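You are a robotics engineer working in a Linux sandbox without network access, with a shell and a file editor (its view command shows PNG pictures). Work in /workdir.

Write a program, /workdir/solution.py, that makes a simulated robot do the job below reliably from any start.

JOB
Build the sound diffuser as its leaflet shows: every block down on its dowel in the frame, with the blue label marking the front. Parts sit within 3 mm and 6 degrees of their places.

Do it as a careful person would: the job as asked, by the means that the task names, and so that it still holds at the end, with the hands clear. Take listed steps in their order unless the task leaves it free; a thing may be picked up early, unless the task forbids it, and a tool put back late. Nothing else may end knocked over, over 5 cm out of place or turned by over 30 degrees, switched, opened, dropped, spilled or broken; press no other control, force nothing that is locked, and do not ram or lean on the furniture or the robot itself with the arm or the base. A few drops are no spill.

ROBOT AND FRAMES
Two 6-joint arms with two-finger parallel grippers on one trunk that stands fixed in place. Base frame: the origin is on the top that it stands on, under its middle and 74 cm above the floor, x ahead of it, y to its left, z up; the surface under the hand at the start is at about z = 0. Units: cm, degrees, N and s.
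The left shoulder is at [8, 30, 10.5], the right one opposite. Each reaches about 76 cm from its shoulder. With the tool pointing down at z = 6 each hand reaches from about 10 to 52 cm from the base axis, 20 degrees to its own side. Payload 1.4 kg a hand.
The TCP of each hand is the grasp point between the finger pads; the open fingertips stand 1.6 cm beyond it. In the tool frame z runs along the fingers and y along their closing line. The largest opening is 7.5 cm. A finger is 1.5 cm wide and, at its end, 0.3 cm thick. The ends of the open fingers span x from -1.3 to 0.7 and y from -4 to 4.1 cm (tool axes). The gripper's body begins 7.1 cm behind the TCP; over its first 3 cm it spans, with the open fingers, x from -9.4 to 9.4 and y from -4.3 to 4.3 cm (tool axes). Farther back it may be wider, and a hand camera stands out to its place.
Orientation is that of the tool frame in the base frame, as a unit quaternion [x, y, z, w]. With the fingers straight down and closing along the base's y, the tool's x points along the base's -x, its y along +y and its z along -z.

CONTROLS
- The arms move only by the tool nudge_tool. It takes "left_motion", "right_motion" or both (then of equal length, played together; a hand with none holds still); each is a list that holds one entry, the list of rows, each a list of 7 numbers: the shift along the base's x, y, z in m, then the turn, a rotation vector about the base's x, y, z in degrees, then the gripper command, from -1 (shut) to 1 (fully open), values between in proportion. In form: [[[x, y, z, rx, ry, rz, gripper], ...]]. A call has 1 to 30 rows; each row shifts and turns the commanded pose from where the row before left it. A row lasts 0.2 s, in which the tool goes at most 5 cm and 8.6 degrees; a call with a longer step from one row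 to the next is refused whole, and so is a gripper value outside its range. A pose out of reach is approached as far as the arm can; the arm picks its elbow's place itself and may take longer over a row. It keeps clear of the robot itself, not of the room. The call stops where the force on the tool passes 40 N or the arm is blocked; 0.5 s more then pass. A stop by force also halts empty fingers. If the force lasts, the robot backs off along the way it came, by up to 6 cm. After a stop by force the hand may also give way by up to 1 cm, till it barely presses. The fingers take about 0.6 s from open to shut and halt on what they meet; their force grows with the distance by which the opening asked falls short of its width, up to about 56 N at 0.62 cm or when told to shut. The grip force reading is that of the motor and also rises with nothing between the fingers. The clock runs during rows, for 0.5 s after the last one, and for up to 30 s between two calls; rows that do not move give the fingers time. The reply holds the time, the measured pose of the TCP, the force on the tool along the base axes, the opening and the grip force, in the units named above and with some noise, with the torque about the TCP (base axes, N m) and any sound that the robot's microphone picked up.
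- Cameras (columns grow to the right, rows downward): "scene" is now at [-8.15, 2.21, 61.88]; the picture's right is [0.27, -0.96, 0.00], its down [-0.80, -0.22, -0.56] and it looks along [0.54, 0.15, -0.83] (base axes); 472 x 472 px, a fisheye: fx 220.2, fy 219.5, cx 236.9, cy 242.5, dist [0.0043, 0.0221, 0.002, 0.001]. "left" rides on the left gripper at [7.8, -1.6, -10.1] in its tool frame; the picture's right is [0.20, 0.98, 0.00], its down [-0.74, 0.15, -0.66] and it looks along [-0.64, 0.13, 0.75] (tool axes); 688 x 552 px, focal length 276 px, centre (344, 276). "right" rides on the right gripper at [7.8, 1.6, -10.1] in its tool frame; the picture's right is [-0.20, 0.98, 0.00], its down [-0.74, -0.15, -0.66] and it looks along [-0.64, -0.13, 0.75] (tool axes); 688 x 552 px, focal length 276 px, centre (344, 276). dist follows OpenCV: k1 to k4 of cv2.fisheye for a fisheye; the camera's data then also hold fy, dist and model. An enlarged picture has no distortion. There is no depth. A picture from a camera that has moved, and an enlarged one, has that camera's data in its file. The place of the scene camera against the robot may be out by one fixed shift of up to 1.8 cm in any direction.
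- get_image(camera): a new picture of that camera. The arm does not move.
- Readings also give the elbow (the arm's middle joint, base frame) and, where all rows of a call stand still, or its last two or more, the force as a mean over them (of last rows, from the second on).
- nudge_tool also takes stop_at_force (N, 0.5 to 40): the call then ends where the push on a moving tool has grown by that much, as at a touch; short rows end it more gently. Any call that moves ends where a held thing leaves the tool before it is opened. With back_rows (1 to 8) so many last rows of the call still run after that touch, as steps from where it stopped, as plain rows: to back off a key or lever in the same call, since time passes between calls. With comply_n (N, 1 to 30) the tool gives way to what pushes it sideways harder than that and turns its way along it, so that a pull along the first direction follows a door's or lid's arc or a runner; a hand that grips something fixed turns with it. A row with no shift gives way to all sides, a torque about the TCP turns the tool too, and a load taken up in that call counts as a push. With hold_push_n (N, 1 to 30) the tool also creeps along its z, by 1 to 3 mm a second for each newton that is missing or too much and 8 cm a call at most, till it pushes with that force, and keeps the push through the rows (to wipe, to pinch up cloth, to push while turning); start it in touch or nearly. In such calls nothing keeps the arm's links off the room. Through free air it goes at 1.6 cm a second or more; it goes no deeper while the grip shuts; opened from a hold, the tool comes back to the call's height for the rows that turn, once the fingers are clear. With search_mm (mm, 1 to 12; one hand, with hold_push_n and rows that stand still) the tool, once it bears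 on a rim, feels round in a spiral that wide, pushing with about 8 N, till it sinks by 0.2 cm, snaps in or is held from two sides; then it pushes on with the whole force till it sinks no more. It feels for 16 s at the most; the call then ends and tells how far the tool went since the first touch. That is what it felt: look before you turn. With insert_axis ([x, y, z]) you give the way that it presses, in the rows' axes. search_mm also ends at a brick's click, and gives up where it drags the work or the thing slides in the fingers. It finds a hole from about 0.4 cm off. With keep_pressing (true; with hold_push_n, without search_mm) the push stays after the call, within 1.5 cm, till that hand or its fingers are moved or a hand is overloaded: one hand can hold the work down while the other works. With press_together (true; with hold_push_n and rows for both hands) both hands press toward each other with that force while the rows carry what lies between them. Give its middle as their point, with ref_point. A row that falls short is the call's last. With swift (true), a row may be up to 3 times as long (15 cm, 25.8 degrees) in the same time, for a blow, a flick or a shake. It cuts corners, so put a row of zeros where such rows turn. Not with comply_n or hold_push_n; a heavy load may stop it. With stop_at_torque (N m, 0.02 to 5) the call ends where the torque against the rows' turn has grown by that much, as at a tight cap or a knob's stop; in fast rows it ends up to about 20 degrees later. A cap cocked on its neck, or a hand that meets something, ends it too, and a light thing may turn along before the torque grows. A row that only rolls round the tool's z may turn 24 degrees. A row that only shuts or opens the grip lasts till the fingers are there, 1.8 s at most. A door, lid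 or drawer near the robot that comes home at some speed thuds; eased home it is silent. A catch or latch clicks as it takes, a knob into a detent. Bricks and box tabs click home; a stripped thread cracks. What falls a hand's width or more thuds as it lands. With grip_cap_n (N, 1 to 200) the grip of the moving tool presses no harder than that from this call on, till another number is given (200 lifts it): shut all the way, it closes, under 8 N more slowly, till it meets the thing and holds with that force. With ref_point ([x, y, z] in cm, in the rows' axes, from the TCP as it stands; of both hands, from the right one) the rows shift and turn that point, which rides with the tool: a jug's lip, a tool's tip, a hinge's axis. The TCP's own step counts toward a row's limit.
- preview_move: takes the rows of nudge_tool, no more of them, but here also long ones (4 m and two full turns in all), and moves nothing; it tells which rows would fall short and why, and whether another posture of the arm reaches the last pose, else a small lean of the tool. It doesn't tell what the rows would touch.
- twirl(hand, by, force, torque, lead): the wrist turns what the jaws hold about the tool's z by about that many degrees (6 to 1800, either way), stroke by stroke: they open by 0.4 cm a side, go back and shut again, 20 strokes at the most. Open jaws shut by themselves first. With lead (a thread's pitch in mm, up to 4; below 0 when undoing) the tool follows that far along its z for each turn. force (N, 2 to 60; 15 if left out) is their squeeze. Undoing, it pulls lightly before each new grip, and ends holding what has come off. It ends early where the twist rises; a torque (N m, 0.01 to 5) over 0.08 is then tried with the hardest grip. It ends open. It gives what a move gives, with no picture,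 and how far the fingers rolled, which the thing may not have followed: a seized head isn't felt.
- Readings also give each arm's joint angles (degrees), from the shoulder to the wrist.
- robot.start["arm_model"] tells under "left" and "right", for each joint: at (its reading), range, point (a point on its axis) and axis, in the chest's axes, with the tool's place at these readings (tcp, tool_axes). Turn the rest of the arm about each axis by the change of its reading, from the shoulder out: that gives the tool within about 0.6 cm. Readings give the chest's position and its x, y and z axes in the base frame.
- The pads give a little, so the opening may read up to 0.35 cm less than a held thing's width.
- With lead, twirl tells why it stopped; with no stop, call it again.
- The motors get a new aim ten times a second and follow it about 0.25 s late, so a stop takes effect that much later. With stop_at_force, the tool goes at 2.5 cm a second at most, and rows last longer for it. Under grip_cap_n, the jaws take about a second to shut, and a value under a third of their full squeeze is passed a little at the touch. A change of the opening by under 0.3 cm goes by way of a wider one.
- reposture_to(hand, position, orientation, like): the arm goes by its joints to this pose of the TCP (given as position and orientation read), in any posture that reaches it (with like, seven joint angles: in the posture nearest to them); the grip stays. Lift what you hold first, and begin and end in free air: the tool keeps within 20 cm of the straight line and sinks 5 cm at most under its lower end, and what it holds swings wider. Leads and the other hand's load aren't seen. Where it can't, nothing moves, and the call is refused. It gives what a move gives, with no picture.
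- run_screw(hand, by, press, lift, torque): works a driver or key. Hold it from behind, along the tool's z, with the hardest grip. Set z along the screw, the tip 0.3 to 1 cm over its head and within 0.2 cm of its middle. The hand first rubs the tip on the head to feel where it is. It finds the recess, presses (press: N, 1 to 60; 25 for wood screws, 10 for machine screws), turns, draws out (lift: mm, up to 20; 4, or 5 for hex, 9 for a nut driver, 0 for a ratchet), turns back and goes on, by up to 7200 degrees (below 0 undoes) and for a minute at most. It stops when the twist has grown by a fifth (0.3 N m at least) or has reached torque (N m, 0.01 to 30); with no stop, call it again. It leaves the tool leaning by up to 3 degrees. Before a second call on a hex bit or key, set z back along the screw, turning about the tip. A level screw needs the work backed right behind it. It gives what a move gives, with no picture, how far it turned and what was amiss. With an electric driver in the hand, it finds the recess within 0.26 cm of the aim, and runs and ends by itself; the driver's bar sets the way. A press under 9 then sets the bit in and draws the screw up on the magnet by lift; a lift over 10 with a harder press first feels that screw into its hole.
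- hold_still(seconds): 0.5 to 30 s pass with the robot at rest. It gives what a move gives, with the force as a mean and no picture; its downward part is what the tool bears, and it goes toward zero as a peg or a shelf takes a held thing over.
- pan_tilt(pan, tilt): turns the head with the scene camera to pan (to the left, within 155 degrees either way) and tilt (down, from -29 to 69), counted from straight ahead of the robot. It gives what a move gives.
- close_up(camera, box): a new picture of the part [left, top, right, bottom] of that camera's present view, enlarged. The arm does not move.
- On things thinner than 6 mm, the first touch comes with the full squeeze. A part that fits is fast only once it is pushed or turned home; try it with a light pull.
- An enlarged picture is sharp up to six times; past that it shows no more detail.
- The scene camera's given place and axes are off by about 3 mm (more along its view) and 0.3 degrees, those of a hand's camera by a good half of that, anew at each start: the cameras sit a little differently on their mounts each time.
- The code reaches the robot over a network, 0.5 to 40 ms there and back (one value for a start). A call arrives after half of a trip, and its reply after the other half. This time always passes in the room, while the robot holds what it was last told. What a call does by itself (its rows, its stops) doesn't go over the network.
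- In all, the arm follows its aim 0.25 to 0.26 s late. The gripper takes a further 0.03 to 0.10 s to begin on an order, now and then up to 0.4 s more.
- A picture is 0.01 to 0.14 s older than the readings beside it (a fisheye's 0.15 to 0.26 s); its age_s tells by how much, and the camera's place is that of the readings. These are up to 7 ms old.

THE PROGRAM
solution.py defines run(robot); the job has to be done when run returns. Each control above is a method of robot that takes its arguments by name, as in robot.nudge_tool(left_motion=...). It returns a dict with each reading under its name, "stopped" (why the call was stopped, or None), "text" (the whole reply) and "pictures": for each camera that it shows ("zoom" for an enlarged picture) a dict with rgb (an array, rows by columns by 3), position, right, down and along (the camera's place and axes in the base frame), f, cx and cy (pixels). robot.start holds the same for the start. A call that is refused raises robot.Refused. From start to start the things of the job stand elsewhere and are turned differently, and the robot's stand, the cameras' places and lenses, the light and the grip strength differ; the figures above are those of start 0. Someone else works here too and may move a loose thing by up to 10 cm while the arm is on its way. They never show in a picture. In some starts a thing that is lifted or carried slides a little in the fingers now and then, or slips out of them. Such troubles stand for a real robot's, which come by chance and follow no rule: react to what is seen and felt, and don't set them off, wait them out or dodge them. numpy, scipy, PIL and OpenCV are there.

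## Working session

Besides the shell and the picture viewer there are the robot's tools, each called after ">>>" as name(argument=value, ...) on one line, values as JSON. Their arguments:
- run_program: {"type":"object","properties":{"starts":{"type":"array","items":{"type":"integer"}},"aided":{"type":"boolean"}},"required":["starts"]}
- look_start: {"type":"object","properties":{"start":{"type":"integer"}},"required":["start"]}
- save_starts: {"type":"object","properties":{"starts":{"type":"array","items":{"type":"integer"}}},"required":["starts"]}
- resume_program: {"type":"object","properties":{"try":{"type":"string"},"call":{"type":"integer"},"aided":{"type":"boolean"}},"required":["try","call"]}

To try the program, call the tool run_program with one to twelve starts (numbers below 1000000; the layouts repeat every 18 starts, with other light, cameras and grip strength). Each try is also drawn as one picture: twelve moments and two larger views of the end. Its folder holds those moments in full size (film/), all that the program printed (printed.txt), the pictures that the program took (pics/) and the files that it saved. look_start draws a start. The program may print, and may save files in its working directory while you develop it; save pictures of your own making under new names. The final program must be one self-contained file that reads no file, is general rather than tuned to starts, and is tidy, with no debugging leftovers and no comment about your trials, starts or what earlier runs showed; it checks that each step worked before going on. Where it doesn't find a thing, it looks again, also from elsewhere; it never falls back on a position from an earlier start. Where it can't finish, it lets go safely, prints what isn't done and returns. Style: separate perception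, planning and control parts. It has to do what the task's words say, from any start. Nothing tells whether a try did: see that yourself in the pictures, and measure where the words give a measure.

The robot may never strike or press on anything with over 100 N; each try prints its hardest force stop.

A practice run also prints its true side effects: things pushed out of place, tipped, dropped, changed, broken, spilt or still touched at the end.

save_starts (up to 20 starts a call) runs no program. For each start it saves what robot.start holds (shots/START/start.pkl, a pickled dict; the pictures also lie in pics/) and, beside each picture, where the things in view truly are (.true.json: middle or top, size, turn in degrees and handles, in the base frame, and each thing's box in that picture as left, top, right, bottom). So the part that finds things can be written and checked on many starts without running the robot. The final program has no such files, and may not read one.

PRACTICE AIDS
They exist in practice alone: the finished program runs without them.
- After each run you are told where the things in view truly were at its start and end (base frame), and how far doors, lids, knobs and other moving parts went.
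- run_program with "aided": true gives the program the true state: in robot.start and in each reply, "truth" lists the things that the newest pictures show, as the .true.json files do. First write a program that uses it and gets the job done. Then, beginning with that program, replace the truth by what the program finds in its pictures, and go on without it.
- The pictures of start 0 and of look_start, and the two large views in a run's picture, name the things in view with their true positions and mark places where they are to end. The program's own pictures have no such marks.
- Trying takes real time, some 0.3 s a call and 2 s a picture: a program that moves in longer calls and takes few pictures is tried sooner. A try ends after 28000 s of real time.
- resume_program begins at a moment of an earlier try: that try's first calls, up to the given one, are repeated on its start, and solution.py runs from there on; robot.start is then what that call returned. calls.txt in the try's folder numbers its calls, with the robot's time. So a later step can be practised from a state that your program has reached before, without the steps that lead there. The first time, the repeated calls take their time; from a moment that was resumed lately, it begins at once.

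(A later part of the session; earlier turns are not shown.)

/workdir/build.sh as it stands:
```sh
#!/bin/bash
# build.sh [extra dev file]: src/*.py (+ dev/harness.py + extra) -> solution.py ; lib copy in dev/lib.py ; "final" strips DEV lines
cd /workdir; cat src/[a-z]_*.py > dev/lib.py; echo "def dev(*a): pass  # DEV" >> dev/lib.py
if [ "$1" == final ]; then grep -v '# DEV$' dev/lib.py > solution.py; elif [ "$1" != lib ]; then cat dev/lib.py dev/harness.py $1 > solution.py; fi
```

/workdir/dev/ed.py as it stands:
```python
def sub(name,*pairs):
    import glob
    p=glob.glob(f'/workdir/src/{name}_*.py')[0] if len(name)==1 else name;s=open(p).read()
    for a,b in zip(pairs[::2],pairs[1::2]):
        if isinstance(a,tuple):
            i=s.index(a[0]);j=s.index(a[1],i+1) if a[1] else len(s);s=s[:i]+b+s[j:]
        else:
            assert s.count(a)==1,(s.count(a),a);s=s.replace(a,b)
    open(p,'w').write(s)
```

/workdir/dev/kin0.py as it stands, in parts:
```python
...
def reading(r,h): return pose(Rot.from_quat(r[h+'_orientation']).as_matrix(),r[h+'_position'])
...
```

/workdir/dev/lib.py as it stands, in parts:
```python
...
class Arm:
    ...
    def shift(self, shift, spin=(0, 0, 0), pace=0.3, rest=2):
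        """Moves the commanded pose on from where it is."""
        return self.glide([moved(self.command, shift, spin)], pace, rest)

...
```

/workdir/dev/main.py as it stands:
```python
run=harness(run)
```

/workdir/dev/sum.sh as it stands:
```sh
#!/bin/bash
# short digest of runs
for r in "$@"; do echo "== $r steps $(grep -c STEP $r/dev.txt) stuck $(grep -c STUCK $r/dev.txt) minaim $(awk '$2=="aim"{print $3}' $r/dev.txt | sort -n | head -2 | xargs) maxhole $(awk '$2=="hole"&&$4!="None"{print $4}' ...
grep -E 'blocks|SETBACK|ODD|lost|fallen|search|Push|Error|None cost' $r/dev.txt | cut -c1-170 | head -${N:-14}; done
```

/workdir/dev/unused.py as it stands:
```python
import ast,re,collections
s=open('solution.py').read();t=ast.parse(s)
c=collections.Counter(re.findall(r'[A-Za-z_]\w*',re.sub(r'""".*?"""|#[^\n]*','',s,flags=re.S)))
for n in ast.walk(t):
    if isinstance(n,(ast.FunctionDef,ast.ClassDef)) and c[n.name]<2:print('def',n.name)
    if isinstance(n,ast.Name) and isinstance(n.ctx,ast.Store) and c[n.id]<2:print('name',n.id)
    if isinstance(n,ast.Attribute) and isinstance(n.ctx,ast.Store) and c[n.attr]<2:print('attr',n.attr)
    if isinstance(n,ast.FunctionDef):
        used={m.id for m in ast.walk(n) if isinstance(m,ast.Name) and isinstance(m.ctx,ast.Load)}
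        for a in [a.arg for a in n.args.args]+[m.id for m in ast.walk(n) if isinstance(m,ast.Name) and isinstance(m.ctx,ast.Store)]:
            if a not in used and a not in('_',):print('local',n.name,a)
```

```bash
cd /workdir && grep -n "def sink" -A30 src/*.py | cut -d- -f3- | cut -c1-140; grep -A22 "^1080 SETBACK" runs/021_start197/dev.txt | cut -c1-150; grep -B12 -A14 "did not meet the table" runs/021_start164/dev.txt | cut -c1-150; grep -c "last_resorts" src/e_plan.py solution.py
```

```text
src/g_hand.py:125:    def sink(self, depth, step=0.28):
        """Goes down by this much, unless the hand meets something and then rests on it. Returns whether it did."""
        count = max(1, round(depth / step))
        free, lag = np.clip(self.force[2], 0, 4), self.reading[2, 3] - self.command[2, 3]
        for _ in range(count):
            stopped = self.shift([0, 0, -depth / count], pace=0.15, rest=0)
            self.check_grip()
            dev('    sink', self.force, difference(self.command, self.reading)[:3])  # DEV
            if stopped or self.force[2] > free + self.CONTACT_FORCE:
                self.shift([0, 0, max(0, self.reading[2, 3] - self.command[2, 3] - lag)], rest=1)
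                return True
        return False

    def release(self, opening, rise=RISE):
        self.set_fingers(opening)
        self.load = None
        self.shift([0, 0, rise + 0.4], pace=0.3, rest=0)

    def put_down(self, target):
        """Sets the held block on the table."""
        self.travel(raised(target @ inverse(self.load.pose), RISE))
        self.watch_load(self.look(self.held.middle), self.world.boxes(), in_the_open=True)
        self.follow([raised(target @ inverse(self.load.pose), 1.0)], pace=0.2)
        if not self.sink(2.5):
            raise Setback("the block did not meet the table")
        self.world.loose.append(replace(self.load, pose=target).settled())
        self.release(OPENINGS[0])

    def push(self, push):
        seen = self.aim_at(push.block, push.start, 0.0)
        start, end = (moved(tool, seen.middle - push.block.middle) for tool in (push.start, push.end))
1080 SETBACK the block did not meet the table
1082 STEP Move left black [32.15 20.01  6.02] 14 None cost 0.6 tilt 72 z 9.2
1084   held 0.95 [-0.02  0.   -0.02 -0.    0.55 -0.01] 
1086     sink [-0.2  0.7  1.1] [ 0.03  0.08 -0.33]
1087     sink [-0.1 -0.3  0.8] [ 0.13  0.08 -0.31]
1088     sink [0.6 0.  1. ] [ 0.08  0.11 -0.31]
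1089     sink [-0.7  0.3  1. ] [-0.    0.11 -0.35]
1090     sink [-0.5  0.5  1.2] [ 0.15  0.06 -0.29]
1091     sink [ 0.1 -0.6  6.5] [ 0.1   0.03 -0.43]
1096 frame 0.85 [-0. -0. -0.]
1097 STEP Move left black [35.83 18.63  1.9 ] 90 None cost 1.8 tilt 52 z 2.8
1099 aim 0.9 [ 0.06  0.01 -0.13  0.28 -0.19  1.11]
1099 hole 3 -0.8 None
1105 at 0.85 [-0.03 -0.16  0.08 -0.01  0.04  0.02] [-0.16 -0.13  0.11 -0.25 -0.17  0.26]
1107 closed 3.67
1110   held 1.0 [ 0.15  0.09 -0.11  0.21  0.34 -0.06] SLID
1112     sink [-0.6  0.1  0.6] [ 0.04 -0.24  0.09]
1113     sink [0.  0.1 0.3] [ 0.04 -0.16  0.05]
1114     sink [0.  0.1 1.3] [ 0.04 -0.14 -0.04]
1115     sink [-0.1 -0.8  1. ] [ 0.04 -0.16 -0.03]
1116     sink [0.3 0.3 1.5] [ 0.05 -0.18 -0.04]
1117     sink [0.7 2.1 5.3] [ 0.04 -0.01 -0.26]
1118     sink [-0.2  2.3  5.5] [ 0.04  0.02 -0.51]
234 at 0.15 [-0.1  -0.04  0.08 -0.07  0.09  0.02] [-0.03  0.09  0.07 -0.19 -0.37  0.07]
235 closed 3.67
239   held 1.0 [-0.06  0.08 -0.02  0.02  0.    0.02] 
241     sink [-0.2  0.7  1.1] [0.22 0.03 0.32]
242     sink [-0.5 -0.4  0.1] [0.18 0.02 0.36]
243     sink [-0.2 -0.1  1.7] [ 0.25 -0.03  0.35]
244     sink [-0.4 -0.4  0.7] [0.28 0.07 0.29]
245     sink [-0.1  0.   2.7] [ 0.16 -0.02  0.28]
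246     sink [-0.9  0.3  2.8] [0.05 0.08 0.1 ]
247     sink [0.1 1.  3.6] [-0.    0.25 -0.13]
248     sink [-0.7  1.2  4.4] [-0.06  0.4  -0.31]
249     sink [-1.9  1.6  6.4] [-0.12  0.54 -0.52]
249 SETBACK the block did not meet the table
251 STEP Move left cream [36.15 37.24 11.5 ] 4 None cost 3.6 tilt 34 z 12.6
254   held 1.0 [ 0.   -0.02 -0.03 -0.03  0.01 -0.02] 
256     sink [0.6 0.1 0.5] [ 0.12 -0.02 -0.11]
257     sink [ 0.3 -0.9  1.8] [ 0.07 -0.02 -0.09]
258     sink [-0.2 -0.5  0.9] [ 0.12 -0.   -0.07]
259     sink [-0.7  0.6  1.2] [ 0.22  0.01 -0.03]
260     sink [ 1.3 -0.8  4.8] [ 0.26 -0.07 -0.16]
261     sink [ 1.5 -0.9  5.9] [ 0.34 -0.17 -0.4 ]
262     sink [-0.9 -1.8  8.3] [ 0.46 -0.31 -0.57]
268 frame 0.85 [-0.03 -0.03 -0.  ]
269 STEP Move left cream [31.64 44.46  1.4 ] 0 (0, 0) cost 4.0 tilt 0 z 3.0
272 aim 0.88 [-0.81  0.64 -0.18  1.36  0.99 -1.81]
272 hole 0 -0.1 None
277 at 0.89 [ 0.08 -0.04  0.04  0.31  0.28 -0.12] [ 0.03 -0.07  0.15  0.18  0.26 -0.14]
src/e_plan.py:2
solution.py:2
```

```bash
cd /workdir && grep -n "CONTACT_FORCE" src/*.py && PYTHONPATH=dev python3 - <<'EOF'
from ed import sub
sub('g',
'''            if stopped or self.force[2] > free + self.CONTACT_FORCE:
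                self.shift([0, 0, max(0, self.reading[2, 3] - self.command[2, 3] - lag)], rest=1)
''',
'''            held_up = self.reading[2, 3] - self.command[2, 3] - lag
            if stopped or self.force[2] > free + self.CONTACT_FORCE or held_up > 0.75:
                self.shift([0, 0, max(0, held_up)], rest=1)
''')
EOF
./build.sh dev/main.py; cat src/g_hand.py
```

```text
src/g_hand.py:6:    CONTACT_FORCE = 5.5
src/g_hand.py:133:            if stopped or self.force[2] > free + self.CONTACT_FORCE:
src/g_hand.py:210:        return not stopped and self.force[2] < self.CONTACT_FORCE + 1 and length(self.force) < 18


class Hand(Arm):
    """What one arm does with blocks, guided by its camera."""
    AIM_ERROR = np.array([0.5, 0.5, 0.3, 0.7, 0.7, 3])      # of a block as the head has placed it
    CONTACT_FORCE = 5.5
    MAX_LEAN = 5.0      # a block that leans more than this is lifted out before it is straightened
    # Offsets for feeling around: a row for each descent into a cell, in it one for each landing on an edge.
    PROBES = 0.14 * np.array([[[0, 0], [0, 0], [1, 1], [-1, -1]], [[0, 0], [-1, 1], [1, -1], [0, 0]], 2 * SIDES[:, :2]])

    def __init__(self, robot, model, planner):
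        super().__init__(robot, model)
        self.planner, self.world = planner, planner.world
        self.load = None        # the block between the fingers, in the tool's axes
        self.source = None      # where that block was taken from
        self.sightings = 0      # how often it has been measured as it now sits
        self.frame = None       # the frame as this hand's camera last saw it

    @property
    def held(self):
        return replace(self.load, pose=self.tool @ self.load.pose)

    def check_grip(self):
        if self.load and abs(self.opening - WIDTH) > 0.5:
            self.load = None
            raise Setback("the block is not between the fingers")

    def way_to(self, goal):
        opening = max(self.opening, self.grip)
        return self.planner.space(self.model).path(self.tool, goal, opening, self.load and self.load.box)

    def travel(self, goal, rest=2):
        path = self.way_to(goal)
        if path is None:
            raise Setback(f"the {self.hand} arm has no free way")
        try:
            self.follow(path + [goal], rest=rest)
        finally:
            self.check_grip()

    @property
    def is_parked(self):
        return np.abs(self.joints - self.model.parked).max() < 5

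    def park(self):
        if not self.is_parked:
            self.travel(self.model.tool(self.model.parked), rest=1)
            if not alike(self.command, self.reading, 1.5, 4):
                self.command = self.reading

    def rise(self, height):
        """Stops pressing, and goes straight up by this much or as far as the joints allow."""
        self.slacken()
        while height > 0 and self.model.margin(raised(self.tool, height)) < 1:
            height -= 0.5
        if height > 0:
            self.shift([0, 0, height])

    def withdraw(self):
        """Rises from where a step went wrong, till the hand and its block are above the things close by."""
        if self.is_parked:
            return
        if not self.load:
            self.set_fingers(min(max(self.opening + 1, RELEASE_OPENING), FULL_OPENING))
        lowest = min(apply(self.tool, FINGER_TIP)[2], *(self.held.box.corners()[:, 2] if self.load else [np.inf]))
        tops = [box.corners()[:, 2].max() for box in self.world.boxes() if box.distance(self.tool[:3, 3]) < 9]
        self.rise(max(tops + [0]) + 1.5 - lowest)

    def calibrate(self):
        """Learns the arm's errors from views of the frame. Returns how many of them showed it."""
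        self.grip, count = OPENINGS[0], 0
        for tool in self.planner.frame_viewpoints(self.model):
            self.travel(tool)
            view = self.look()
            spread = np.array([1, 1, 0.6, 2.5, 2.5, 2.5]) * (0.6 if count else 1)
            fit = fit_pose(view, frame_shape(self.world.seated), self.world.frame, spread, self.world.loose_boxes(),
                           pivot=pose(position=view.eye))
            dev('cal', self.hand, round(fit.support, 2), difference(self.world.frame @ inverse(fit.pose) @ view.pose, view.pose))  # DEV
            if fit.support > 0.6:
                self.model.learn(self.reading, self.world.frame @ inverse(fit.pose) @ view.pose)
                count += 1
        return count

    # ---- taking, putting down and pushing ----

    def aim_at(self, block, tool, opening):
        """Goes above a pose by a block, and returns the block as the hand's camera sees it."""
        self.grip = opening
        self.travel(self.planner.space(self.model).lifted(tool, tool[2, 3] + APPROACH))
        view, others = self.look(block.middle, 1.5), self.world.boxes(block)
        seen, quality = judge_block(view, block, self.AIM_ERROR if block.on_table else 1.3 * ANYHOW, others)
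        dev('aim', round(quality, 2), difference(seen.pose, block.pose))  # DEV
        if quality < 0.5:
            self.world.remove(block)
            raise Setback("the block is not where it was")
        checked = check_ends(view, seen, others)
        if not alike(checked.pose, block.pose, 1.5, 12):
            self.world.remove(block)
            self.world.loose.append(checked.settled() if block.on_table else checked)
            raise Setback("the block lies otherwise than it seemed")
        return checked

    def reach_down(self, tool):
        self.follow([raised(tool, RISE)], pace=0.5, rest=0)
        self.follow([tool], pace=0.2, stop_at_force=18)
        self.settle_at(tool)

    def take(self, move):
        block = self.aim_at(move.block, move.block.pose @ move.grasp, move.opening)
        self.reach_down(block.pose @ move.grasp)
        seen, quality = judge_block(self.look(block.middle), block, 0.4 * self.AIM_ERROR, self.world.boxes(move.block))
        dev('at', round(quality, 2), difference(seen.pose, block.pose), difference(seen.pose @ move.grasp, self.tool))  # DEV
        if quality > 0.55:
            block = seen
            self.settle_at(block.pose @ move.grasp)
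        self.set_fingers(0.0)
        self.world.remove(move.block)
        self.source, self.sightings = move.block.middle, 0
        self.load = replace(block, pose=as_gripped(inverse(self.tool) @ block.pose))
        dev('closed', self.opening)  # DEV
        self.check_grip()
        self.shift([0, 0, RISE + 0.4], pace=0.3, rest=0)
        self.check_grip()

    def sink(self, depth, step=0.28):
        """Goes down by this much, unless the hand meets something and then rests on it. Returns whether it did."""
        count = max(1, round(depth / step))
        free, lag = np.clip(self.force[2], 0, 4), self.reading[2, 3] - self.command[2, 3]
        for _ in range(count):
            stopped = self.shift([0, 0, -depth / count], pace=0.15, rest=0)
            self.check_grip()
            dev('    sink', self.force, difference(self.command, self.reading)[:3])  # DEV
            held_up = self.reading[2, 3] - self.command[2, 3] - lag
            if stopped or self.force[2] > free + self.CONTACT_FORCE or held_up > 0.75:
                self.shift([0, 0, max(0, held_up)], rest=1)
                return True
        return False

    def release(self, opening, rise=RISE):
        self.set_fingers(opening)
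        self.load = None
        self.shift([0, 0, rise + 0.4], pace=0.3, rest=0)

    def put_down(self, target):
        """Sets the held block on the table."""
        self.travel(raised(target @ inverse(self.load.pose), RISE))
        self.watch_load(self.look(self.held.middle), self.world.boxes(), in_the_open=True)
        self.follow([raised(target @ inverse(self.load.pose), 1.0)], pace=0.2)
        if not self.sink(2.5):
            raise Setback("the block did not meet the table")
        self.world.loose.append(replace(self.load, pose=target).settled())
        self.release(OPENINGS[0])

    def push(self, push):
        seen = self.aim_at(push.block, push.start, 0.0)
        start, end = (moved(tool, seen.middle - push.block.middle) for tool in (push.start, push.end))
        self.reach_down(start)
        self.world.remove(push.block)
        self.world.loose.append(replace(seen, pose=push.target))
        self.follow([end], pace=0.15, rest=0, stop_at_force=18)
        back = moved(end, 0.25 * (start - end)[:3, 3])
        self.follow([back, raised(back, RISE)], pace=0.3, rest=0)

    # ---- into the frame ----

    def watch_load(self, view, others, in_the_open):
        """Refines where the block is between the fingers, and notes a slide. Returns whether it was made out."""
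        fit, slid = find_held_block(view, self.held, self.tool @ flat_pose(*PAD), others, in_the_open)
        dev('  held', round(fit.support, 2), difference(inverse(self.tool) @ fit.pose, self.load.pose), 'SLID' * bool(slid))  # DEV
        if fit.support < 0.4:
            return False
        self.sightings = 1 if slid else self.sightings + 1
        change = difference(inverse(self.tool) @ fit.pose, self.load.pose) / min(self.sightings, 4)
        self.load = replace(self.load, pose=moved(self.load.pose, change[:3], change[3:]))
        return True

    def watch_cell(self, cell, from_above=False):
        """Measures the held block and the frame; from above the cell, it searches widely for both."""
        place = apply(self.frame, [*cell_centre(cell), self.foot(cell)[2, 3]])
        view = self.look((place + self.held.middle) / 2, 1.8)
        if not self.watch_load(view, replace(self.world, frame=self.frame).boxes(), from_above) and from_above:
            raise Setback("the held block can't be made out")
        spread = np.array([0.15, 0.15, 0.1, 0.3, 0.3, 0.4]) * (2.5 if from_above else 1)
        fit = fit_pose(self.look() if from_above else view, frame_shape(self.world.seated), self.frame, spread,
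                       self.world.loose_boxes() + [self.held.box], pose(position=place), from_above)
        dev('  frame', round(fit.support, 2), fit.count, difference(fit.pose, self.frame))  # DEV
        if fit.support > 0.4:
            self.frame = fit.pose
        elif from_above:
            raise Setback("the frame is not where it was")
        dev('  FOOT', difference(self.foot(cell), np.eye(4)), self.force)  # DEV

    def foot(self, cell):
        """Pose of the held block's underside over the middle of a cell, in the frame's axes."""
        foot = inverse(self.frame @ flat_pose(*cell_centre(cell))) @ self.held.pose
        return foot @ flat_pose(0, 0, -HEIGHTS[self.load.kind] / 2, -90 * round(yaw_of(foot) / 90))

    def steer(self, cell, offset, height):
        """Brings the block's underside to a place over the cell, always from above, since the joints have friction.

        Returns whether it met nothing on the way.
        """
        foot = self.frame @ flat_pose(*cell_centre(cell)) @ self.foot(cell)
        error = difference(self.frame @ flat_pose(*(cell_centre(cell) + offset), height), foot)
        spin = error[3:] if length(error[3:]) > 0.9 else np.zeros(3)
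        lever = self.tool[:3, 3] - foot[:3, 3]
        goal = moved(self.command, error[:3] + turn(spin) @ lever - lever, spin)
        detour = [raised(self.command, error[2] + 0.4), raised(goal, 0.7)] if error[2] > -0.25 else []
        stopped = self.glide(detour + [goal], pace=0.15)
        self.check_grip()
        return not stopped and self.force[2] < self.CONTACT_FORCE + 1 and length(self.force) < 18

    def line_up(self, cell, offset, height, tolerance, steps):
        """Steers the block's underside, look by look, to just above an edge. Returns whether that went smoothly."""
        for left in range(steps)[::-1]:
            above = self.foot(cell)[2, 3] - height
            if not self.steer(cell, offset, height + (0.55 * above if left and above > 1.1 else 0.3)):
                return False
            self.watch_cell(cell)
            foot = self.foot(cell)
            if lean_of(foot) > self.MAX_LEAN:
                return False
            if foot[2, 3] < height + 0.6 and length(foot[:2, 3] - offset) < tolerance:
                break
        return True

    def lower_into(self, cell, probes):
        """Takes the block down past one edge after the other, and feels around whenever it lands on one.

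        Returns whether it came down on the frame's floor.
        """
        heights, offsets = (np.array(part) for part in zip(*edges_around(self.world, cell)))
        stops, first = np.r_[heights[1:] + 0.9, FLOOR - 1.2], 0
        for probe in probes:
            for edge in range(first, len(heights)):
                offset, care = offsets[edge] + probe * (edge == first), (0.17, 2) if edge > first else (0.08, 5)
                lined_up = self.line_up(cell, offset, heights[edge], *care)
                if not lined_up or self.sink(self.foot(cell)[2, 3] - stops[edge]):
                    break
            self.watch_cell(cell)
            foot = self.foot(cell)
            if foot[2, 3] < FLOOR + 0.5:
                return True
            if lean_of(foot) > self.MAX_LEAN:
                return False
            first = np.abs(heights - 0.4 - foot[2, 3]).argmin()
            dev(' STUCK at', heights[first], offset)  # DEV
            self.rise(heights[first] + 0.9 - foot[2, 3])
            self.watch_cell(cell)
        return False

    def insert(self, move):
        """Sets the held block on the dowel of its cell."""
        cell, self.frame = move.cell, self.world.frame
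        hover = hover_rise(self.world, cell)
        self.travel(raised(move.target @ inverse(self.load.pose), hover))
        for probes in self.PROBES:
            self.check_grip()
            self.watch_cell(cell, from_above=True)
            tool = move.target @ inverse(self.load.pose)
            if not alike(tool, move.target @ move.grasp, 0.5, 4):
                if self.planner.fitting_cost(self.planner.space(self.model), tool, cell) is None:
                    raise Setback("the block has slid too far in the fingers")
            if self.lower_into(cell, probes):
                self.release(RELEASE_OPENING)
                self.world.fill(cell)
                return
            dev(' AGAIN')  # DEV
            self.rise(FLOOR + hover - self.foot(cell)[2, 3])
        raise Setback("the block does not go down onto its dowel")
```

>>> run_program(starts=[161,215,233,251,182,176,186,187])

```text
start 161: the program ran to its end; ended at 1429 s after 1071 calls; force stops 0; side effects: none; picture: runs/022_start161/film.png
truly, at the start (base frame, cm): diffuser frame middle [32.9, 1.5, 1.3], turned -170.0 degrees; diffuser block middle [47.0, 19.1, 3.4], turned -134.0 degrees; diffuser block middle [38.1, 33.4, 1.4], turned -143.0 degrees; diffuser block middle [38.2, -13.3, 4.4], turned -92.0 degrees; diffuser block middle [48.0, -14.5, 2.4], turned -81.0 degrees; diffuser block middle [21.0, -25.3, 4.4], turned -106.0 degrees; diffuser block middle [43.2, -25.6, 2.4], turned 151.0 degrees; diffuser block middle [15.0, -11.0, 4.4], turned -99.0 degrees; diffuser block middle [32.1, -20.4, 1.4], turned -119.0 degrees; diffuser block middle [30.6, 16.9, 3.4], turned -102.0 degrees; diffuser block middle [40.7, 25.8, 1.4], turned 154.0 degrees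; diffuser block middle [24.8, 19.3, 4.4], turned -89.0 degrees; diffuser block middle [50.2, 27.7, 2.4], turned 63.0 degrees; diffuser block middle [15.2, 11.8, 3.4], turned -66.0 degrees; diffuser block middle [13.8, -27.3, 1.4], turned -91.0 degrees; diffuser block middle [31.8, 23.5, 3.4], turned -98.0 degrees
truly, at the end (base frame, cm): diffuser frame middle [32.9, 1.5, 1.3], turned -170.0 degrees; diffuser block middle [29.4, -1.0, 4.6], turned -170.0 degrees; diffuser block middle [28.8, 2.8, 2.6], turned -80.0 degrees; diffuser block middle [37.0, 0.3, 5.6], turned -170.0 degrees; diffuser block middle [40.8, 0.9, 3.6], turned -170.0 degrees; diffuser block middle [26.3, -5.5, 5.6], turned 9.0 degrees; diffuser block middle [36.3, 4.0, 3.6], turned -170.0 degrees; diffuser block middle [33.8, -4.2, 5.6], turned -170.0 degrees; diffuser block middle [25.6, -1.7, 2.6], turned -171.0 degrees; diffuser block middle [35.7, 7.8, 4.6], turned -172.0 degrees; diffuser block middle [33.2, -0.4, 2.6], turned 10.0 degrees; diffuser block middle [28.1, 6.5, 5.6], turned -170.0 degrees; diffuser block middle [31.9, 7.2, 3.6], turned 11.0 degrees; diffuser block middle [24.9, 2.1, 4.6], turned -80.0 degrees; diffuser block middle [39.5, 8.5, 2.6], turned -170.0 degrees; diffuser block middle [32.6, 3.4, 4.6], turned -79.0 degrees
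Looking again: the block is not where it was.
The diffuser is complete.

start 215: the program ran to its end; ended at 1401 s after 1052 calls; force stops 0; side effects: none; picture: runs/022_start215/film.png
truly, at the start (base frame, cm): diffuser frame middle [32.9, 1.5, 1.3], turned -170.0 degrees; diffuser block middle [47.0, 19.1, 3.4], turned -134.0 degrees; diffuser block middle [38.1, 33.4, 1.4], turned -143.0 degrees; diffuser block middle [38.2, -13.3, 4.4], turned -92.0 degrees; diffuser block middle [48.0, -14.5, 2.4], turned -81.0 degrees; diffuser block middle [21.0, -25.3, 4.4], turned -106.0 degrees; diffuser block middle [43.2, -25.6, 2.4], turned 151.0 degrees; diffuser block middle [15.0, -11.0, 4.4], turned -99.0 degrees; diffuser block middle [32.1, -20.4, 1.4], turned -119.0 degrees; diffuser block middle [30.6, 16.9, 3.4], turned -102.0 degrees; diffuser block middle [40.7, 25.8, 1.4], turned 154.0 degrees; diffuser block middle [24.8, 19.3, 4.4], turned -89.0 degrees; diffuser block middle [50.2, 27.7, 2.4], turned 63.0 degrees; diffuser block middle [15.2, 11.8, 3.4], turned -66.0 degrees; diffuser block middle [13.8, -27.3, 1.4], turned -91.0 degrees; diffuser block middle [31.8, 23.5, 3.4], turned -98.0 degrees
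truly, at the end (base frame, cm): diffuser frame middle [32.9, 1.5, 1.3], turned -170.0 degrees; diffuser block middle [29.4, -1.0, 4.6], turned -167.0 degrees; diffuser block middle [28.7, 2.8, 2.6], turned -80.0 degrees; diffuser block middle [37.0, 0.3, 5.6], turned -169.0 degrees; diffuser block middle [40.8, 0.9, 3.6], turned -169.0 degrees; diffuser block middle [26.3, -5.6, 5.6], turned 11.0 degrees; diffuser block middle [36.4, 4.0, 3.6], turned -170.0 degrees; diffuser block middle [33.9, -4.2, 5.6], turned -171.0 degrees; diffuser block middle [25.6, -1.7, 2.6], turned -169.0 degrees; diffuser block middle [32.6, 3.4, 4.6], turned -170.0 degrees; diffuser block middle [33.2, -0.4, 2.6], turned 11.0 degrees; diffuser block middle [28.1, 6.5, 5.6], turned -171.0 degrees; diffuser block middle [31.9, 7.2, 3.6], turned 10.0 degrees; diffuser block middle [24.9, 2.0, 4.6], turned -79.0 degrees; diffuser block middle [39.4, 8.6, 2.6], turned 100.0 degrees; diffuser block middle [35.7, 7.9, 4.6], turned -171.0 degrees
Looking again: the block is not where it was.
The diffuser is complete.

start 233: the program ran to its end; ended at 1343 s after 1020 calls; force stops 0; side effects: none; picture: runs/022_start233/film.png
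truly, at the start (base frame, cm): diffuser frame middle [32.9, 1.5, 1.3], turned -170.0 degrees; diffuser block middle [47.0, 19.1, 3.4], turned -134.0 degrees; diffuser block middle [38.1, 33.4, 1.4], turned -143.0 degrees; diffuser block middle [38.2, -13.3, 4.4], turned -92.0 degrees; diffuser block middle [48.0, -14.5, 2.4], turned -81.0 degrees; diffuser block middle [21.0, -25.3, 4.4], turned -106.0 degrees; diffuser block middle [43.2, -25.6, 2.4], turned 151.0 degrees; diffuser block middle [15.0, -11.0, 4.4], turned -99.0 degrees; diffuser block middle [32.1, -20.4, 1.4], turned -119.0 degrees; diffuser block middle [30.6, 16.9, 3.4], turned -102.0 degrees; diffuser block middle [40.7, 25.8, 1.4], turned 154.0 degrees; diffuser block middle [24.8, 19.3, 4.4], turned -89.0 degrees; diffuser block middle [50.2, 27.7, 2.4], turned 63.0 degrees; diffuser block middle [15.2, 11.8, 3.4], turned -66.0 degrees; diffuser block middle [13.8, -27.3, 1.4], turned -91.0 degrees; diffuser block middle [31.8, 23.5, 3.4], turned -98.0 degrees
truly, at the end (base frame, cm): diffuser frame middle [32.9, 1.5, 1.3], turned -170.0 degrees; diffuser block middle [29.4, -1.1, 4.6], turned -168.0 degrees; diffuser block middle [28.7, 2.7, 2.6], turned -170.0 degrees; diffuser block middle [40.1, 4.8, 5.6], turned -170.0 degrees; diffuser block middle [36.3, 4.1, 3.6], turned -170.0 degrees; diffuser block middle [26.3, -5.6, 5.6], turned 10.0 degrees; diffuser block middle [31.9, 7.2, 3.6], turned -80.0 degrees; diffuser block middle [33.8, -4.2, 5.6], turned -169.0 degrees; diffuser block middle [25.6, -1.7, 2.6], turned -170.0 degrees; diffuser block middle [32.5, 3.3, 4.6], turned -169.0 degrees; diffuser block middle [33.2, -0.4, 2.6], turned 11.0 degrees; diffuser block middle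 [28.1, 6.5, 5.6], turned -170.0 degrees; diffuser block middle [40.8, 0.9, 3.6], turned 10.0 degrees; diffuser block middle [25.0, 2.1, 4.6], turned -80.0 degrees; diffuser block middle [39.5, 8.5, 2.6], turned 100.0 degrees; diffuser block middle [35.7, 7.9, 4.6], turned -170.0 degrees
The diffuser is complete.

start 251: the program ran to its end; ended at 1445 s after 1080 calls; force stops 0; side effects: none; picture: runs/022_start251/film.png
truly, at the start (base frame, cm): diffuser frame middle [32.9, 1.5, 1.3], turned -170.0 degrees; diffuser block middle [47.0, 19.1, 3.4], turned -134.0 degrees; diffuser block middle [38.1, 33.4, 1.4], turned -143.0 degrees; diffuser block middle [38.2, -13.3, 4.4], turned -92.0 degrees; diffuser block middle [48.0, -14.5, 2.4], turned -81.0 degrees; diffuser block middle [21.0, -25.3, 4.4], turned -106.0 degrees; diffuser block middle [43.2, -25.6, 2.4], turned 151.0 degrees; diffuser block middle [15.0, -11.0, 4.4], turned -99.0 degrees; diffuser block middle [32.1, -20.4, 1.4], turned -119.0 degrees; diffuser block middle [30.6, 16.9, 3.4], turned -102.0 degrees; diffuser block middle [40.7, 25.8, 1.4], turned 154.0 degrees; diffuser block middle [24.8, 19.3, 4.4], turned -89.0 degrees; diffuser block middle [50.2, 27.7, 2.4], turned 63.0 degrees; diffuser block middle [15.2, 11.8, 3.4], turned -66.0 degrees; diffuser block middle [13.8, -27.3, 1.4], turned -91.0 degrees; diffuser block middle [31.8, 23.5, 3.4], turned -98.0 degrees
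truly, at the end (base frame, cm): diffuser frame middle [32.9, 1.5, 1.3], turned -170.0 degrees; diffuser block middle [29.4, -1.0, 4.6], turned -167.0 degrees; diffuser block middle [28.8, 2.8, 2.6], turned -80.0 degrees; diffuser block middle [40.1, 4.8, 5.6], turned -171.0 degrees; diffuser block middle [36.3, 4.1, 3.6], turned -171.0 degrees; diffuser block middle [26.3, -5.6, 5.6], turned 10.0 degrees; diffuser block middle [31.9, 7.2, 3.6], turned -80.0 degrees; diffuser block middle [33.8, -4.2, 5.6], turned -170.0 degrees; diffuser block middle [25.6, -1.7, 2.6], turned -170.0 degrees; diffuser block middle [32.6, 3.4, 4.6], turned -170.0 degrees; diffuser block middle [33.2, -0.4, 2.6], turned 9.0 degrees; diffuser block middle [28.1, 6.5, 5.6], turned -170.0 degrees; diffuser block middle [40.8, 0.9, 3.6], turned 9.0 degrees; diffuser block middle [25.0, 2.1, 4.6], turned -79.0 degrees; diffuser block middle [39.5, 8.5, 2.6], turned 100.0 degrees; diffuser block middle [35.7, 7.9, 4.6], turned -170.0 degrees
The diffuser is complete.

start 182: the program ran to its end; ended at 1402 s after 1055 calls; force stops 0; side effects: none; picture: runs/022_start182/film.png
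truly, at the start (base frame, cm): diffuser frame middle [36.4, 9.9, 1.3], turned -96.0 degrees; diffuser block middle [50.2, 28.6, 3.4], turned -115.0 degrees; diffuser block middle [25.6, 45.2, 1.4], turned -70.0 degrees; diffuser block middle [41.0, -7.8, 4.4], turned -66.0 degrees; diffuser block middle [47.8, -9.2, 2.4], turned -90.0 degrees; diffuser block middle [14.4, -10.6, 4.4], turned -126.0 degrees; diffuser block middle [38.2, -14.7, 2.4], turned -96.0 degrees; diffuser block middle [20.1, 0.6, 4.4], turned 88.0 degrees; diffuser block middle [25.7, -13.0, 1.4], turned -68.0 degrees; diffuser block middle [30.4, 26.1, 3.4], turned -100.0 degrees; diffuser block middle [35.3, 35.5, 1.4], turned 162.0 degrees; diffuser block middle [19.0, 16.8, 4.4], turned -76.0 degrees; diffuser block middle [48.2, 35.9, 2.4], turned 159.0 degrees; diffuser block middle [14.7, 32.3, 3.4], turned -65.0 degrees; diffuser block middle [18.8, -20.0, 1.4], turned -115.0 degrees; diffuser block middle [23.3, 36.0, 3.4], turned -68.0 degrees
truly, at the end (base frame, cm): diffuser frame middle [36.4, 9.9, 1.3], turned -96.0 degrees; diffuser block middle [33.7, 2.5, 4.6], turned -95.0 degrees; diffuser block middle [34.1, 6.3, 2.6], turned 175.0 degrees; diffuser block middle [41.4, 1.8, 5.6], turned -6.0 degrees; diffuser block middle [34.8, 14.0, 3.6], turned 85.0 degrees; diffuser block middle [30.3, 6.6, 5.6], turned -5.0 degrees; diffuser block middle [29.8, 2.8, 3.6], turned -95.0 degrees; diffuser block middle [38.7, 13.6, 5.6], turned 175.0 degrees; diffuser block middle [38.3, 9.8, 2.6], turned -5.0 degrees; diffuser block middle [37.9, 5.9, 4.6], turned -95.0 degrees; diffuser block middle [42.5, 13.3, 2.6], turned 174.0 degrees; diffuser block middle [42.1, 9.4,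 5.6], turned -6.0 degrees; diffuser block middle [41.8, 5.6, 3.6], turned 84.0 degrees; diffuser block middle [34.4, 10.2, 4.6], turned -5.0 degrees; diffuser block middle [31.3, 18.2, 2.6], turned 85.0 degrees; diffuser block middle [42.9, 17.1, 4.6], turned -5.0 degrees
The diffuser is complete.

start 176: the program ran to its end; ended at 1343 s after 1031 calls; force stops 0; side effects: none; picture: runs/022_start176/film.png
truly, at the start (base frame, cm): diffuser frame middle [34.6, 3.7, 1.3], turned -98.0 degrees; diffuser block middle [52.8, 20.5, 3.4], turned -87.0 degrees; diffuser block middle [21.5, 33.6, 1.4], turned -28.0 degrees; diffuser block middle [38.7, -12.8, 4.4], turned -77.0 degrees; diffuser block middle [45.5, -13.9, 2.4], turned -83.0 degrees; diffuser block middle [17.1, -14.8, 4.4], turned -96.0 degrees; diffuser block middle [39.9, -25.0, 2.4], turned 135.0 degrees; diffuser block middle [15.4, -4.4, 4.4], turned -73.0 degrees; diffuser block middle [25.1, -14.4, 1.4], turned -87.0 degrees; diffuser block middle [31.0, 23.1, 3.4], turned -64.0 degrees; diffuser block middle [40.1, 26.3, 1.4], turned -89.0 degrees; diffuser block middle [18.3, 16.0, 4.4], turned -81.0 degrees; diffuser block middle [50.6, 27.7, 2.4], turned -64.0 degrees; diffuser block middle [22.7, 22.4, 3.4], turned -118.0 degrees; diffuser block middle [14.1, -23.2, 1.4], turned -71.0 degrees; diffuser block middle [34.2, 30.2, 3.4], turned -77.0 degrees
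truly, at the end (base frame, cm): diffuser frame middle [34.6, 3.8, 1.3], turned -98.0 degrees; diffuser block middle [32.7, 4.0, 4.6], turned -98.0 degrees; diffuser block middle [32.2, 0.2, 2.6], turned -97.0 degrees; diffuser block middle [39.3, -4.7, 5.6], turned -98.0 degrees; diffuser block middle [33.2, 7.9, 3.6], turned -8.0 degrees; diffuser block middle [33.7, 11.7, 5.6], turned -7.0 degrees; diffuser block middle [27.9, -3.1, 3.6], turned 173.0 degrees; diffuser block middle [28.4, 0.7, 5.6], turned -97.0 degrees; diffuser block middle [35.5, -4.1, 2.6], turned -98.0 degrees; diffuser block middle [41.4, 10.6, 4.6], turned -98.0 degrees; diffuser block middle [40.9, 6.8, 2.6], turned -97.0 degrees; diffuser block middle [37.1, 7.3, 5.6], turned -8.0 degrees; diffuser block middle [37.6, 11.2, 3.6], turned -7.0 degrees; diffuser block middle [29.4, 8.4, 4.6], turned 172.0 degrees; diffuser block middle [30.0, 12.2, 2.6], turned 82.0 degrees; diffuser block middle [36.0, -0.4, 4.6], turned -98.0 degrees
Looking again: the block is not between the fingers.
The diffuser is complete.

start 186: the program ran to its end; ended at 1311 s after 1027 calls; force stops 0; side effects: none; picture: runs/022_start186/film.png
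truly, at the start (base frame, cm): diffuser frame middle [38.9, 38.3, 1.3], turned -82.0 degrees; diffuser block middle [50.2, 55.2, 3.4], turned -103.0 degrees; diffuser block middle [13.3, 59.2, 1.4], turned -63.0 degrees; diffuser block middle [39.7, 21.8, 4.4], turned -80.0 degrees; diffuser block middle [49.8, 22.1, 2.4], turned -65.0 degrees; diffuser block middle [21.2, 14.1, 4.4], turned -71.0 degrees; diffuser block middle [39.8, 11.8, 2.4], turned -93.0 degrees; diffuser block middle [29.6, 17.1, 1.4], turned -106.0 degrees; diffuser block middle [21.3, 53.1, 3.4], turned -91.0 degrees; diffuser block middle [31.9, 61.6, 1.4], turned -34.0 degrees; diffuser block middle [13.6, 47.8, 4.4], turned -32.0 degrees; diffuser block middle [47.6, 62.6, 2.4], turned -91.0 degrees; diffuser block middle [24.3, 59.2, 3.4], turned -63.0 degrees; diffuser block middle [24.9, 3.4, 1.4], turned -104.0 degrees; diffuser block middle [30.9, 68.3, 3.4], turned 118.0 degrees; diffuser block middle [34.7, 4.0, 1.4], turned -109.0 degrees
truly, at the end (base frame, cm): diffuser frame middle [38.9, 38.3, 1.3], turned -82.0 degrees; diffuser block middle [37.0, 38.1, 4.6], turned -82.0 degrees; diffuser block middle [37.5, 34.2, 2.6], turned -172.0 degrees; diffuser block middle [44.6, 39.0, 5.6], turned -79.0 degrees; diffuser block middle [39.8, 46.2, 3.6], turned 8.0 degrees; diffuser block middle [33.7, 33.7, 5.6], turned 8.0 degrees; diffuser block middle [33.2, 37.5, 3.6], turned 8.0 degrees; diffuser block middle [40.3, 42.4, 5.6], turned -173.0 degrees; diffuser block middle [41.8, 30.9, 2.6], turned -172.0 degrees; diffuser block middle [38.0, 30.4, 4.6], turned -172.0 degrees; diffuser block middle [32.1, 45.1, 2.6], turned 8.0 degrees; diffuser block middle [36.0,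 45.7, 5.6], turned -82.0 degrees; diffuser block middle [36.5, 41.9, 3.6], turned -83.0 degrees; diffuser block middle [41.4, 34.8, 4.6], turned -85.0 degrees; diffuser block middle [44.1, 42.9, 2.6], turned 8.0 degrees; diffuser block middle [43.6, 46.7, 4.6], turned 98.0 degrees
The diffuser is complete.

start 187: the program ran to its end; ended at 1317 s after 1054 calls; force stops 0; side effects: none; picture: runs/022_start187/film.png
truly, at the start (base frame, cm): diffuser frame middle [38.1, 3.9, 1.3], turned -89.0 degrees; diffuser block middle [47.8, 19.2, 3.4], turned -57.0 degrees; diffuser block middle [38.4, -12.7, 4.4], turned -97.0 degrees; diffuser block middle [46.3, -17.1, 2.4], turned -87.0 degrees; diffuser block middle [20.2, -18.8, 4.4], turned -77.0 degrees; diffuser block middle [40.7, -24.4, 2.4], turned -83.0 degrees; diffuser block middle [17.3, -1.0, 4.4], turned -109.0 degrees; diffuser block middle [30.6, -19.1, 1.4], turned -94.0 degrees; diffuser block middle [20.8, 8.6, 3.4], turned 44.0 degrees; diffuser block middle [36.7, 33.3, 1.4], turned -96.0 degrees; diffuser block middle [22.1, 19.2, 4.4], turned 98.0 degrees; diffuser block middle [47.1, 34.0, 2.4], turned -65.0 degrees; diffuser block middle [22.5, 27.7, 3.4], turned -101.0 degrees; diffuser block middle [21.5, -25.4, 1.4], turned -52.0 degrees; diffuser block middle [29.3, 21.5, 3.4], turned -87.0 degrees; diffuser block middle [31.0, -30.1, 1.4], turned -117.0 degrees
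truly, at the end (base frame, cm): diffuser frame middle [38.1, 3.9, 1.3], turned -89.0 degrees; diffuser block middle [40.1, 0.0, 4.6], turned -87.0 degrees; diffuser block middle [32.3, 11.5, 2.6], turned 90.0 degrees; diffuser block middle [40.0, 7.7, 5.6], turned -90.0 degrees; diffuser block middle [36.1, 7.7, 3.6], turned -90.0 degrees; diffuser block middle [44.0, -3.7, 5.6], turned -90.0 degrees; diffuser block middle [44.0, 0.1, 3.6], turned -90.0 degrees; diffuser block middle [32.4, -0.1, 5.6], turned -90.0 degrees; diffuser block middle [40.1, 3.9, 2.6], turned -180.0 degrees; diffuser block middle [36.3, -3.8, 4.6], turned 0.0 degrees; diffuser block middle [43.9, 7.8, 2.6], turned -180.0 degrees; diffuser block middle [36.1, 11.5, 5.6], turned 90.0 degrees; diffuser block middle [32.3, 3.8, 3.6], turned -179.0 degrees; diffuser block middle [43.8, 11.7, 4.6], turned -180.0 degrees; diffuser block middle [40.1, -3.8, 2.6], turned 90.0 degrees; diffuser block middle [32.3, 7.7, 4.6], turned -89.0 degrees
The diffuser is complete.
```

```bash
cd /workdir && N=6 dev/sum.sh runs/022_start* 2>&1 | cut -c1-160 | head -60; ./build.sh final; wc -l solution.py; awk 'length>120{print FILENAME": "FNR}' solution.py; python3 dev/unused.py; grep -n -i -E "dev\b|truth|debug|start [0-9]|trial|TODO|pickle|open\(" solution.py; python3 -m pyflakes solution.py 2>&1 | head; ls runs/022_start161/film
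```

```text
== runs/022_start161 steps 24 stuck 2 minaim 0.0 0.71 maxhole 0.2 0.2 1071 real time 2066 cpu 92
12 blocks 20 [33.27  1.42] -169.9420780931288 [0.68 0.73 0.76]
192 STEP Move right black [ 21.54 -25.36   4.38] 0 None cost 1.5 tilt 12 z 8.1
215 STEP Move right cream [ 14.3  -27.34   1.39] 0 None cost 4.6 tilt 36 z 2.8
242 STEP Move left cream [ 26.12 -23.54   1.39] 0 None cost 4.3 tilt 36 z 2.8
649 SETBACK the block is not where it was
== runs/022_start176 steps 23 stuck 0 minaim 0.83 0.85 maxhole 0.2 0.2 1031 real time 1786 cpu 85
12 blocks 20 [35.62  3.83] -97.63574809353437 [0.67 0.68 0.72]
198 STEP Move right black [ 18.18 -14.75   4.39] 0 None cost 1.3 tilt 12 z 8.1
222 STEP Move right cream [ 15.19 -23.16   1.39] 0 None cost 2.2 tilt 28 z 2.0
843 SETBACK the block is not between the fingers
== runs/022_start182 steps 23 stuck 1 minaim 0.65 0.84 maxhole 0.4 0.4 1055 real time 2035 cpu 78
22 blocks 20 [36.39 11.01] -95.3878817741429 [0.69 0.72 0.72]
216 STEP Move right cream [ 18.96 -18.99   1.4 ] 0 None cost 2.6 tilt 4 z 2.1
433 STEP Move right orange [47.93 -8.13  2.4 ] 0 None cost 3.4 tilt 12 z 4.9
702 STEP Move left red [14.61 33.39  3.4 ] 0 None cost 5.8 tilt 28 z 6.0
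== runs/022_start186 steps 21 stuck 2 minaim 0.72 0.86 maxhole 0.3 0.6 1027 real time 1912 cpu 65
22 blocks 20 [39.52 38.03] -82.17588342815748 [0.69 0.7  0.72]
943 STEP Move left black [15.3  34.17  4.37] 0 None cost 5.1 tilt 12 z 8.0
== runs/022_start187 steps 21 stuck 3 minaim 0.82 0.87 maxhole 0.3 0.4 1054 real time 1858 cpu 73
12 blocks 19 [38.33  4.1 ] -89.29274532109427 [0.68 0.73 0.75]
36 hand search []
198 STEP Move left cream [13.12 36.52  1.48] 0 None cost 4.3 tilt 28 z 2.1
== runs/022_start215 steps 25 stuck 2 minaim 0.0 0.74 maxhole 0.1 0.2 1052 real time 1957 cpu 114
12 blocks 20 [32.61  0.73] -170.06649194643708 [0.7  0.71 0.74]
182 STEP Move right black [ 20.83 -26.1    4.38] 0 None cost 1.7 tilt 12 z 8.1
205 STEP Move right cream [ 13.54 -28.07   1.4 ] 0 None cost 4.9 tilt 36 z 2.8
231 STEP Move left cream [ 28.  -24.    1.4] 0 None cost 4.6 tilt 36 z 2.8
234 SETBACK the block is not where it was
247 STEP Move right cream [ 31.27 -19.56   1.39] 0 None cost 2.1 tilt 12 z 2.1
== runs/022_start233 steps 23 stuck 1 minaim 0.8 0.81 maxhole 0.2 0.3 1020 real time 1761 cpu 88
12 blocks 20 [32.56  1.3 ] -170.05508721343082 [0.68 0.72 0.76]
194 STEP Move right black [ 20.8  -25.52   4.38] 0 None cost 1.7 tilt 12 z 8.1
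217 STEP Move right cream [ 13.52 -27.49   1.4 ] 0 None cost 5.1 tilt 36 z 2.8
243 STEP Move left cream [ 25.68 -23.83   1.39] 0 None cost 4.6 tilt 36 z 2.8
== runs/022_start251 steps 23 stuck 0 minaim 0.73 0.85 maxhole 0.2 0.2 1080 real time 2073 cpu 89
12 blocks 20 [32.45  0.85] -169.90154492857022 [0.7  0.7  0.73]
194 STEP Move right black [ 20.74 -26.04   4.38] 0 None cost 1.7 tilt 12 z 8.1
218 STEP Move right cream [ 13.46 -28.04   1.39] 0 None cost 5.0 tilt 36 z 2.8
247 STEP Move left cream [ 27.62 -23.93   1.39] 0 None cost 4.3 tilt 36 z 2.8
2443 solution.py
749:        trials = random.normal(size=(3000, 6)) * spread * random.uniform(0.4, 1.3, (3000, 1)) - state
750:        index = np.clip(np.rint(trials @ jacobian[some].T).astype(int) + reach, 0, 2 * reach)
751:        starts += list(trials[np.argsort(-near[some, index].sum(axis=1))[:8]])
python3.13: No module named pyflakes
00_0s.png
01_55s.png
02_107s.png
03_156s.png
04_221s.png
05_313s.png
06_504s.png
07_698s.png
08_906s.png
09_1063s.png
10_1245s.png
11_1429s.png
```

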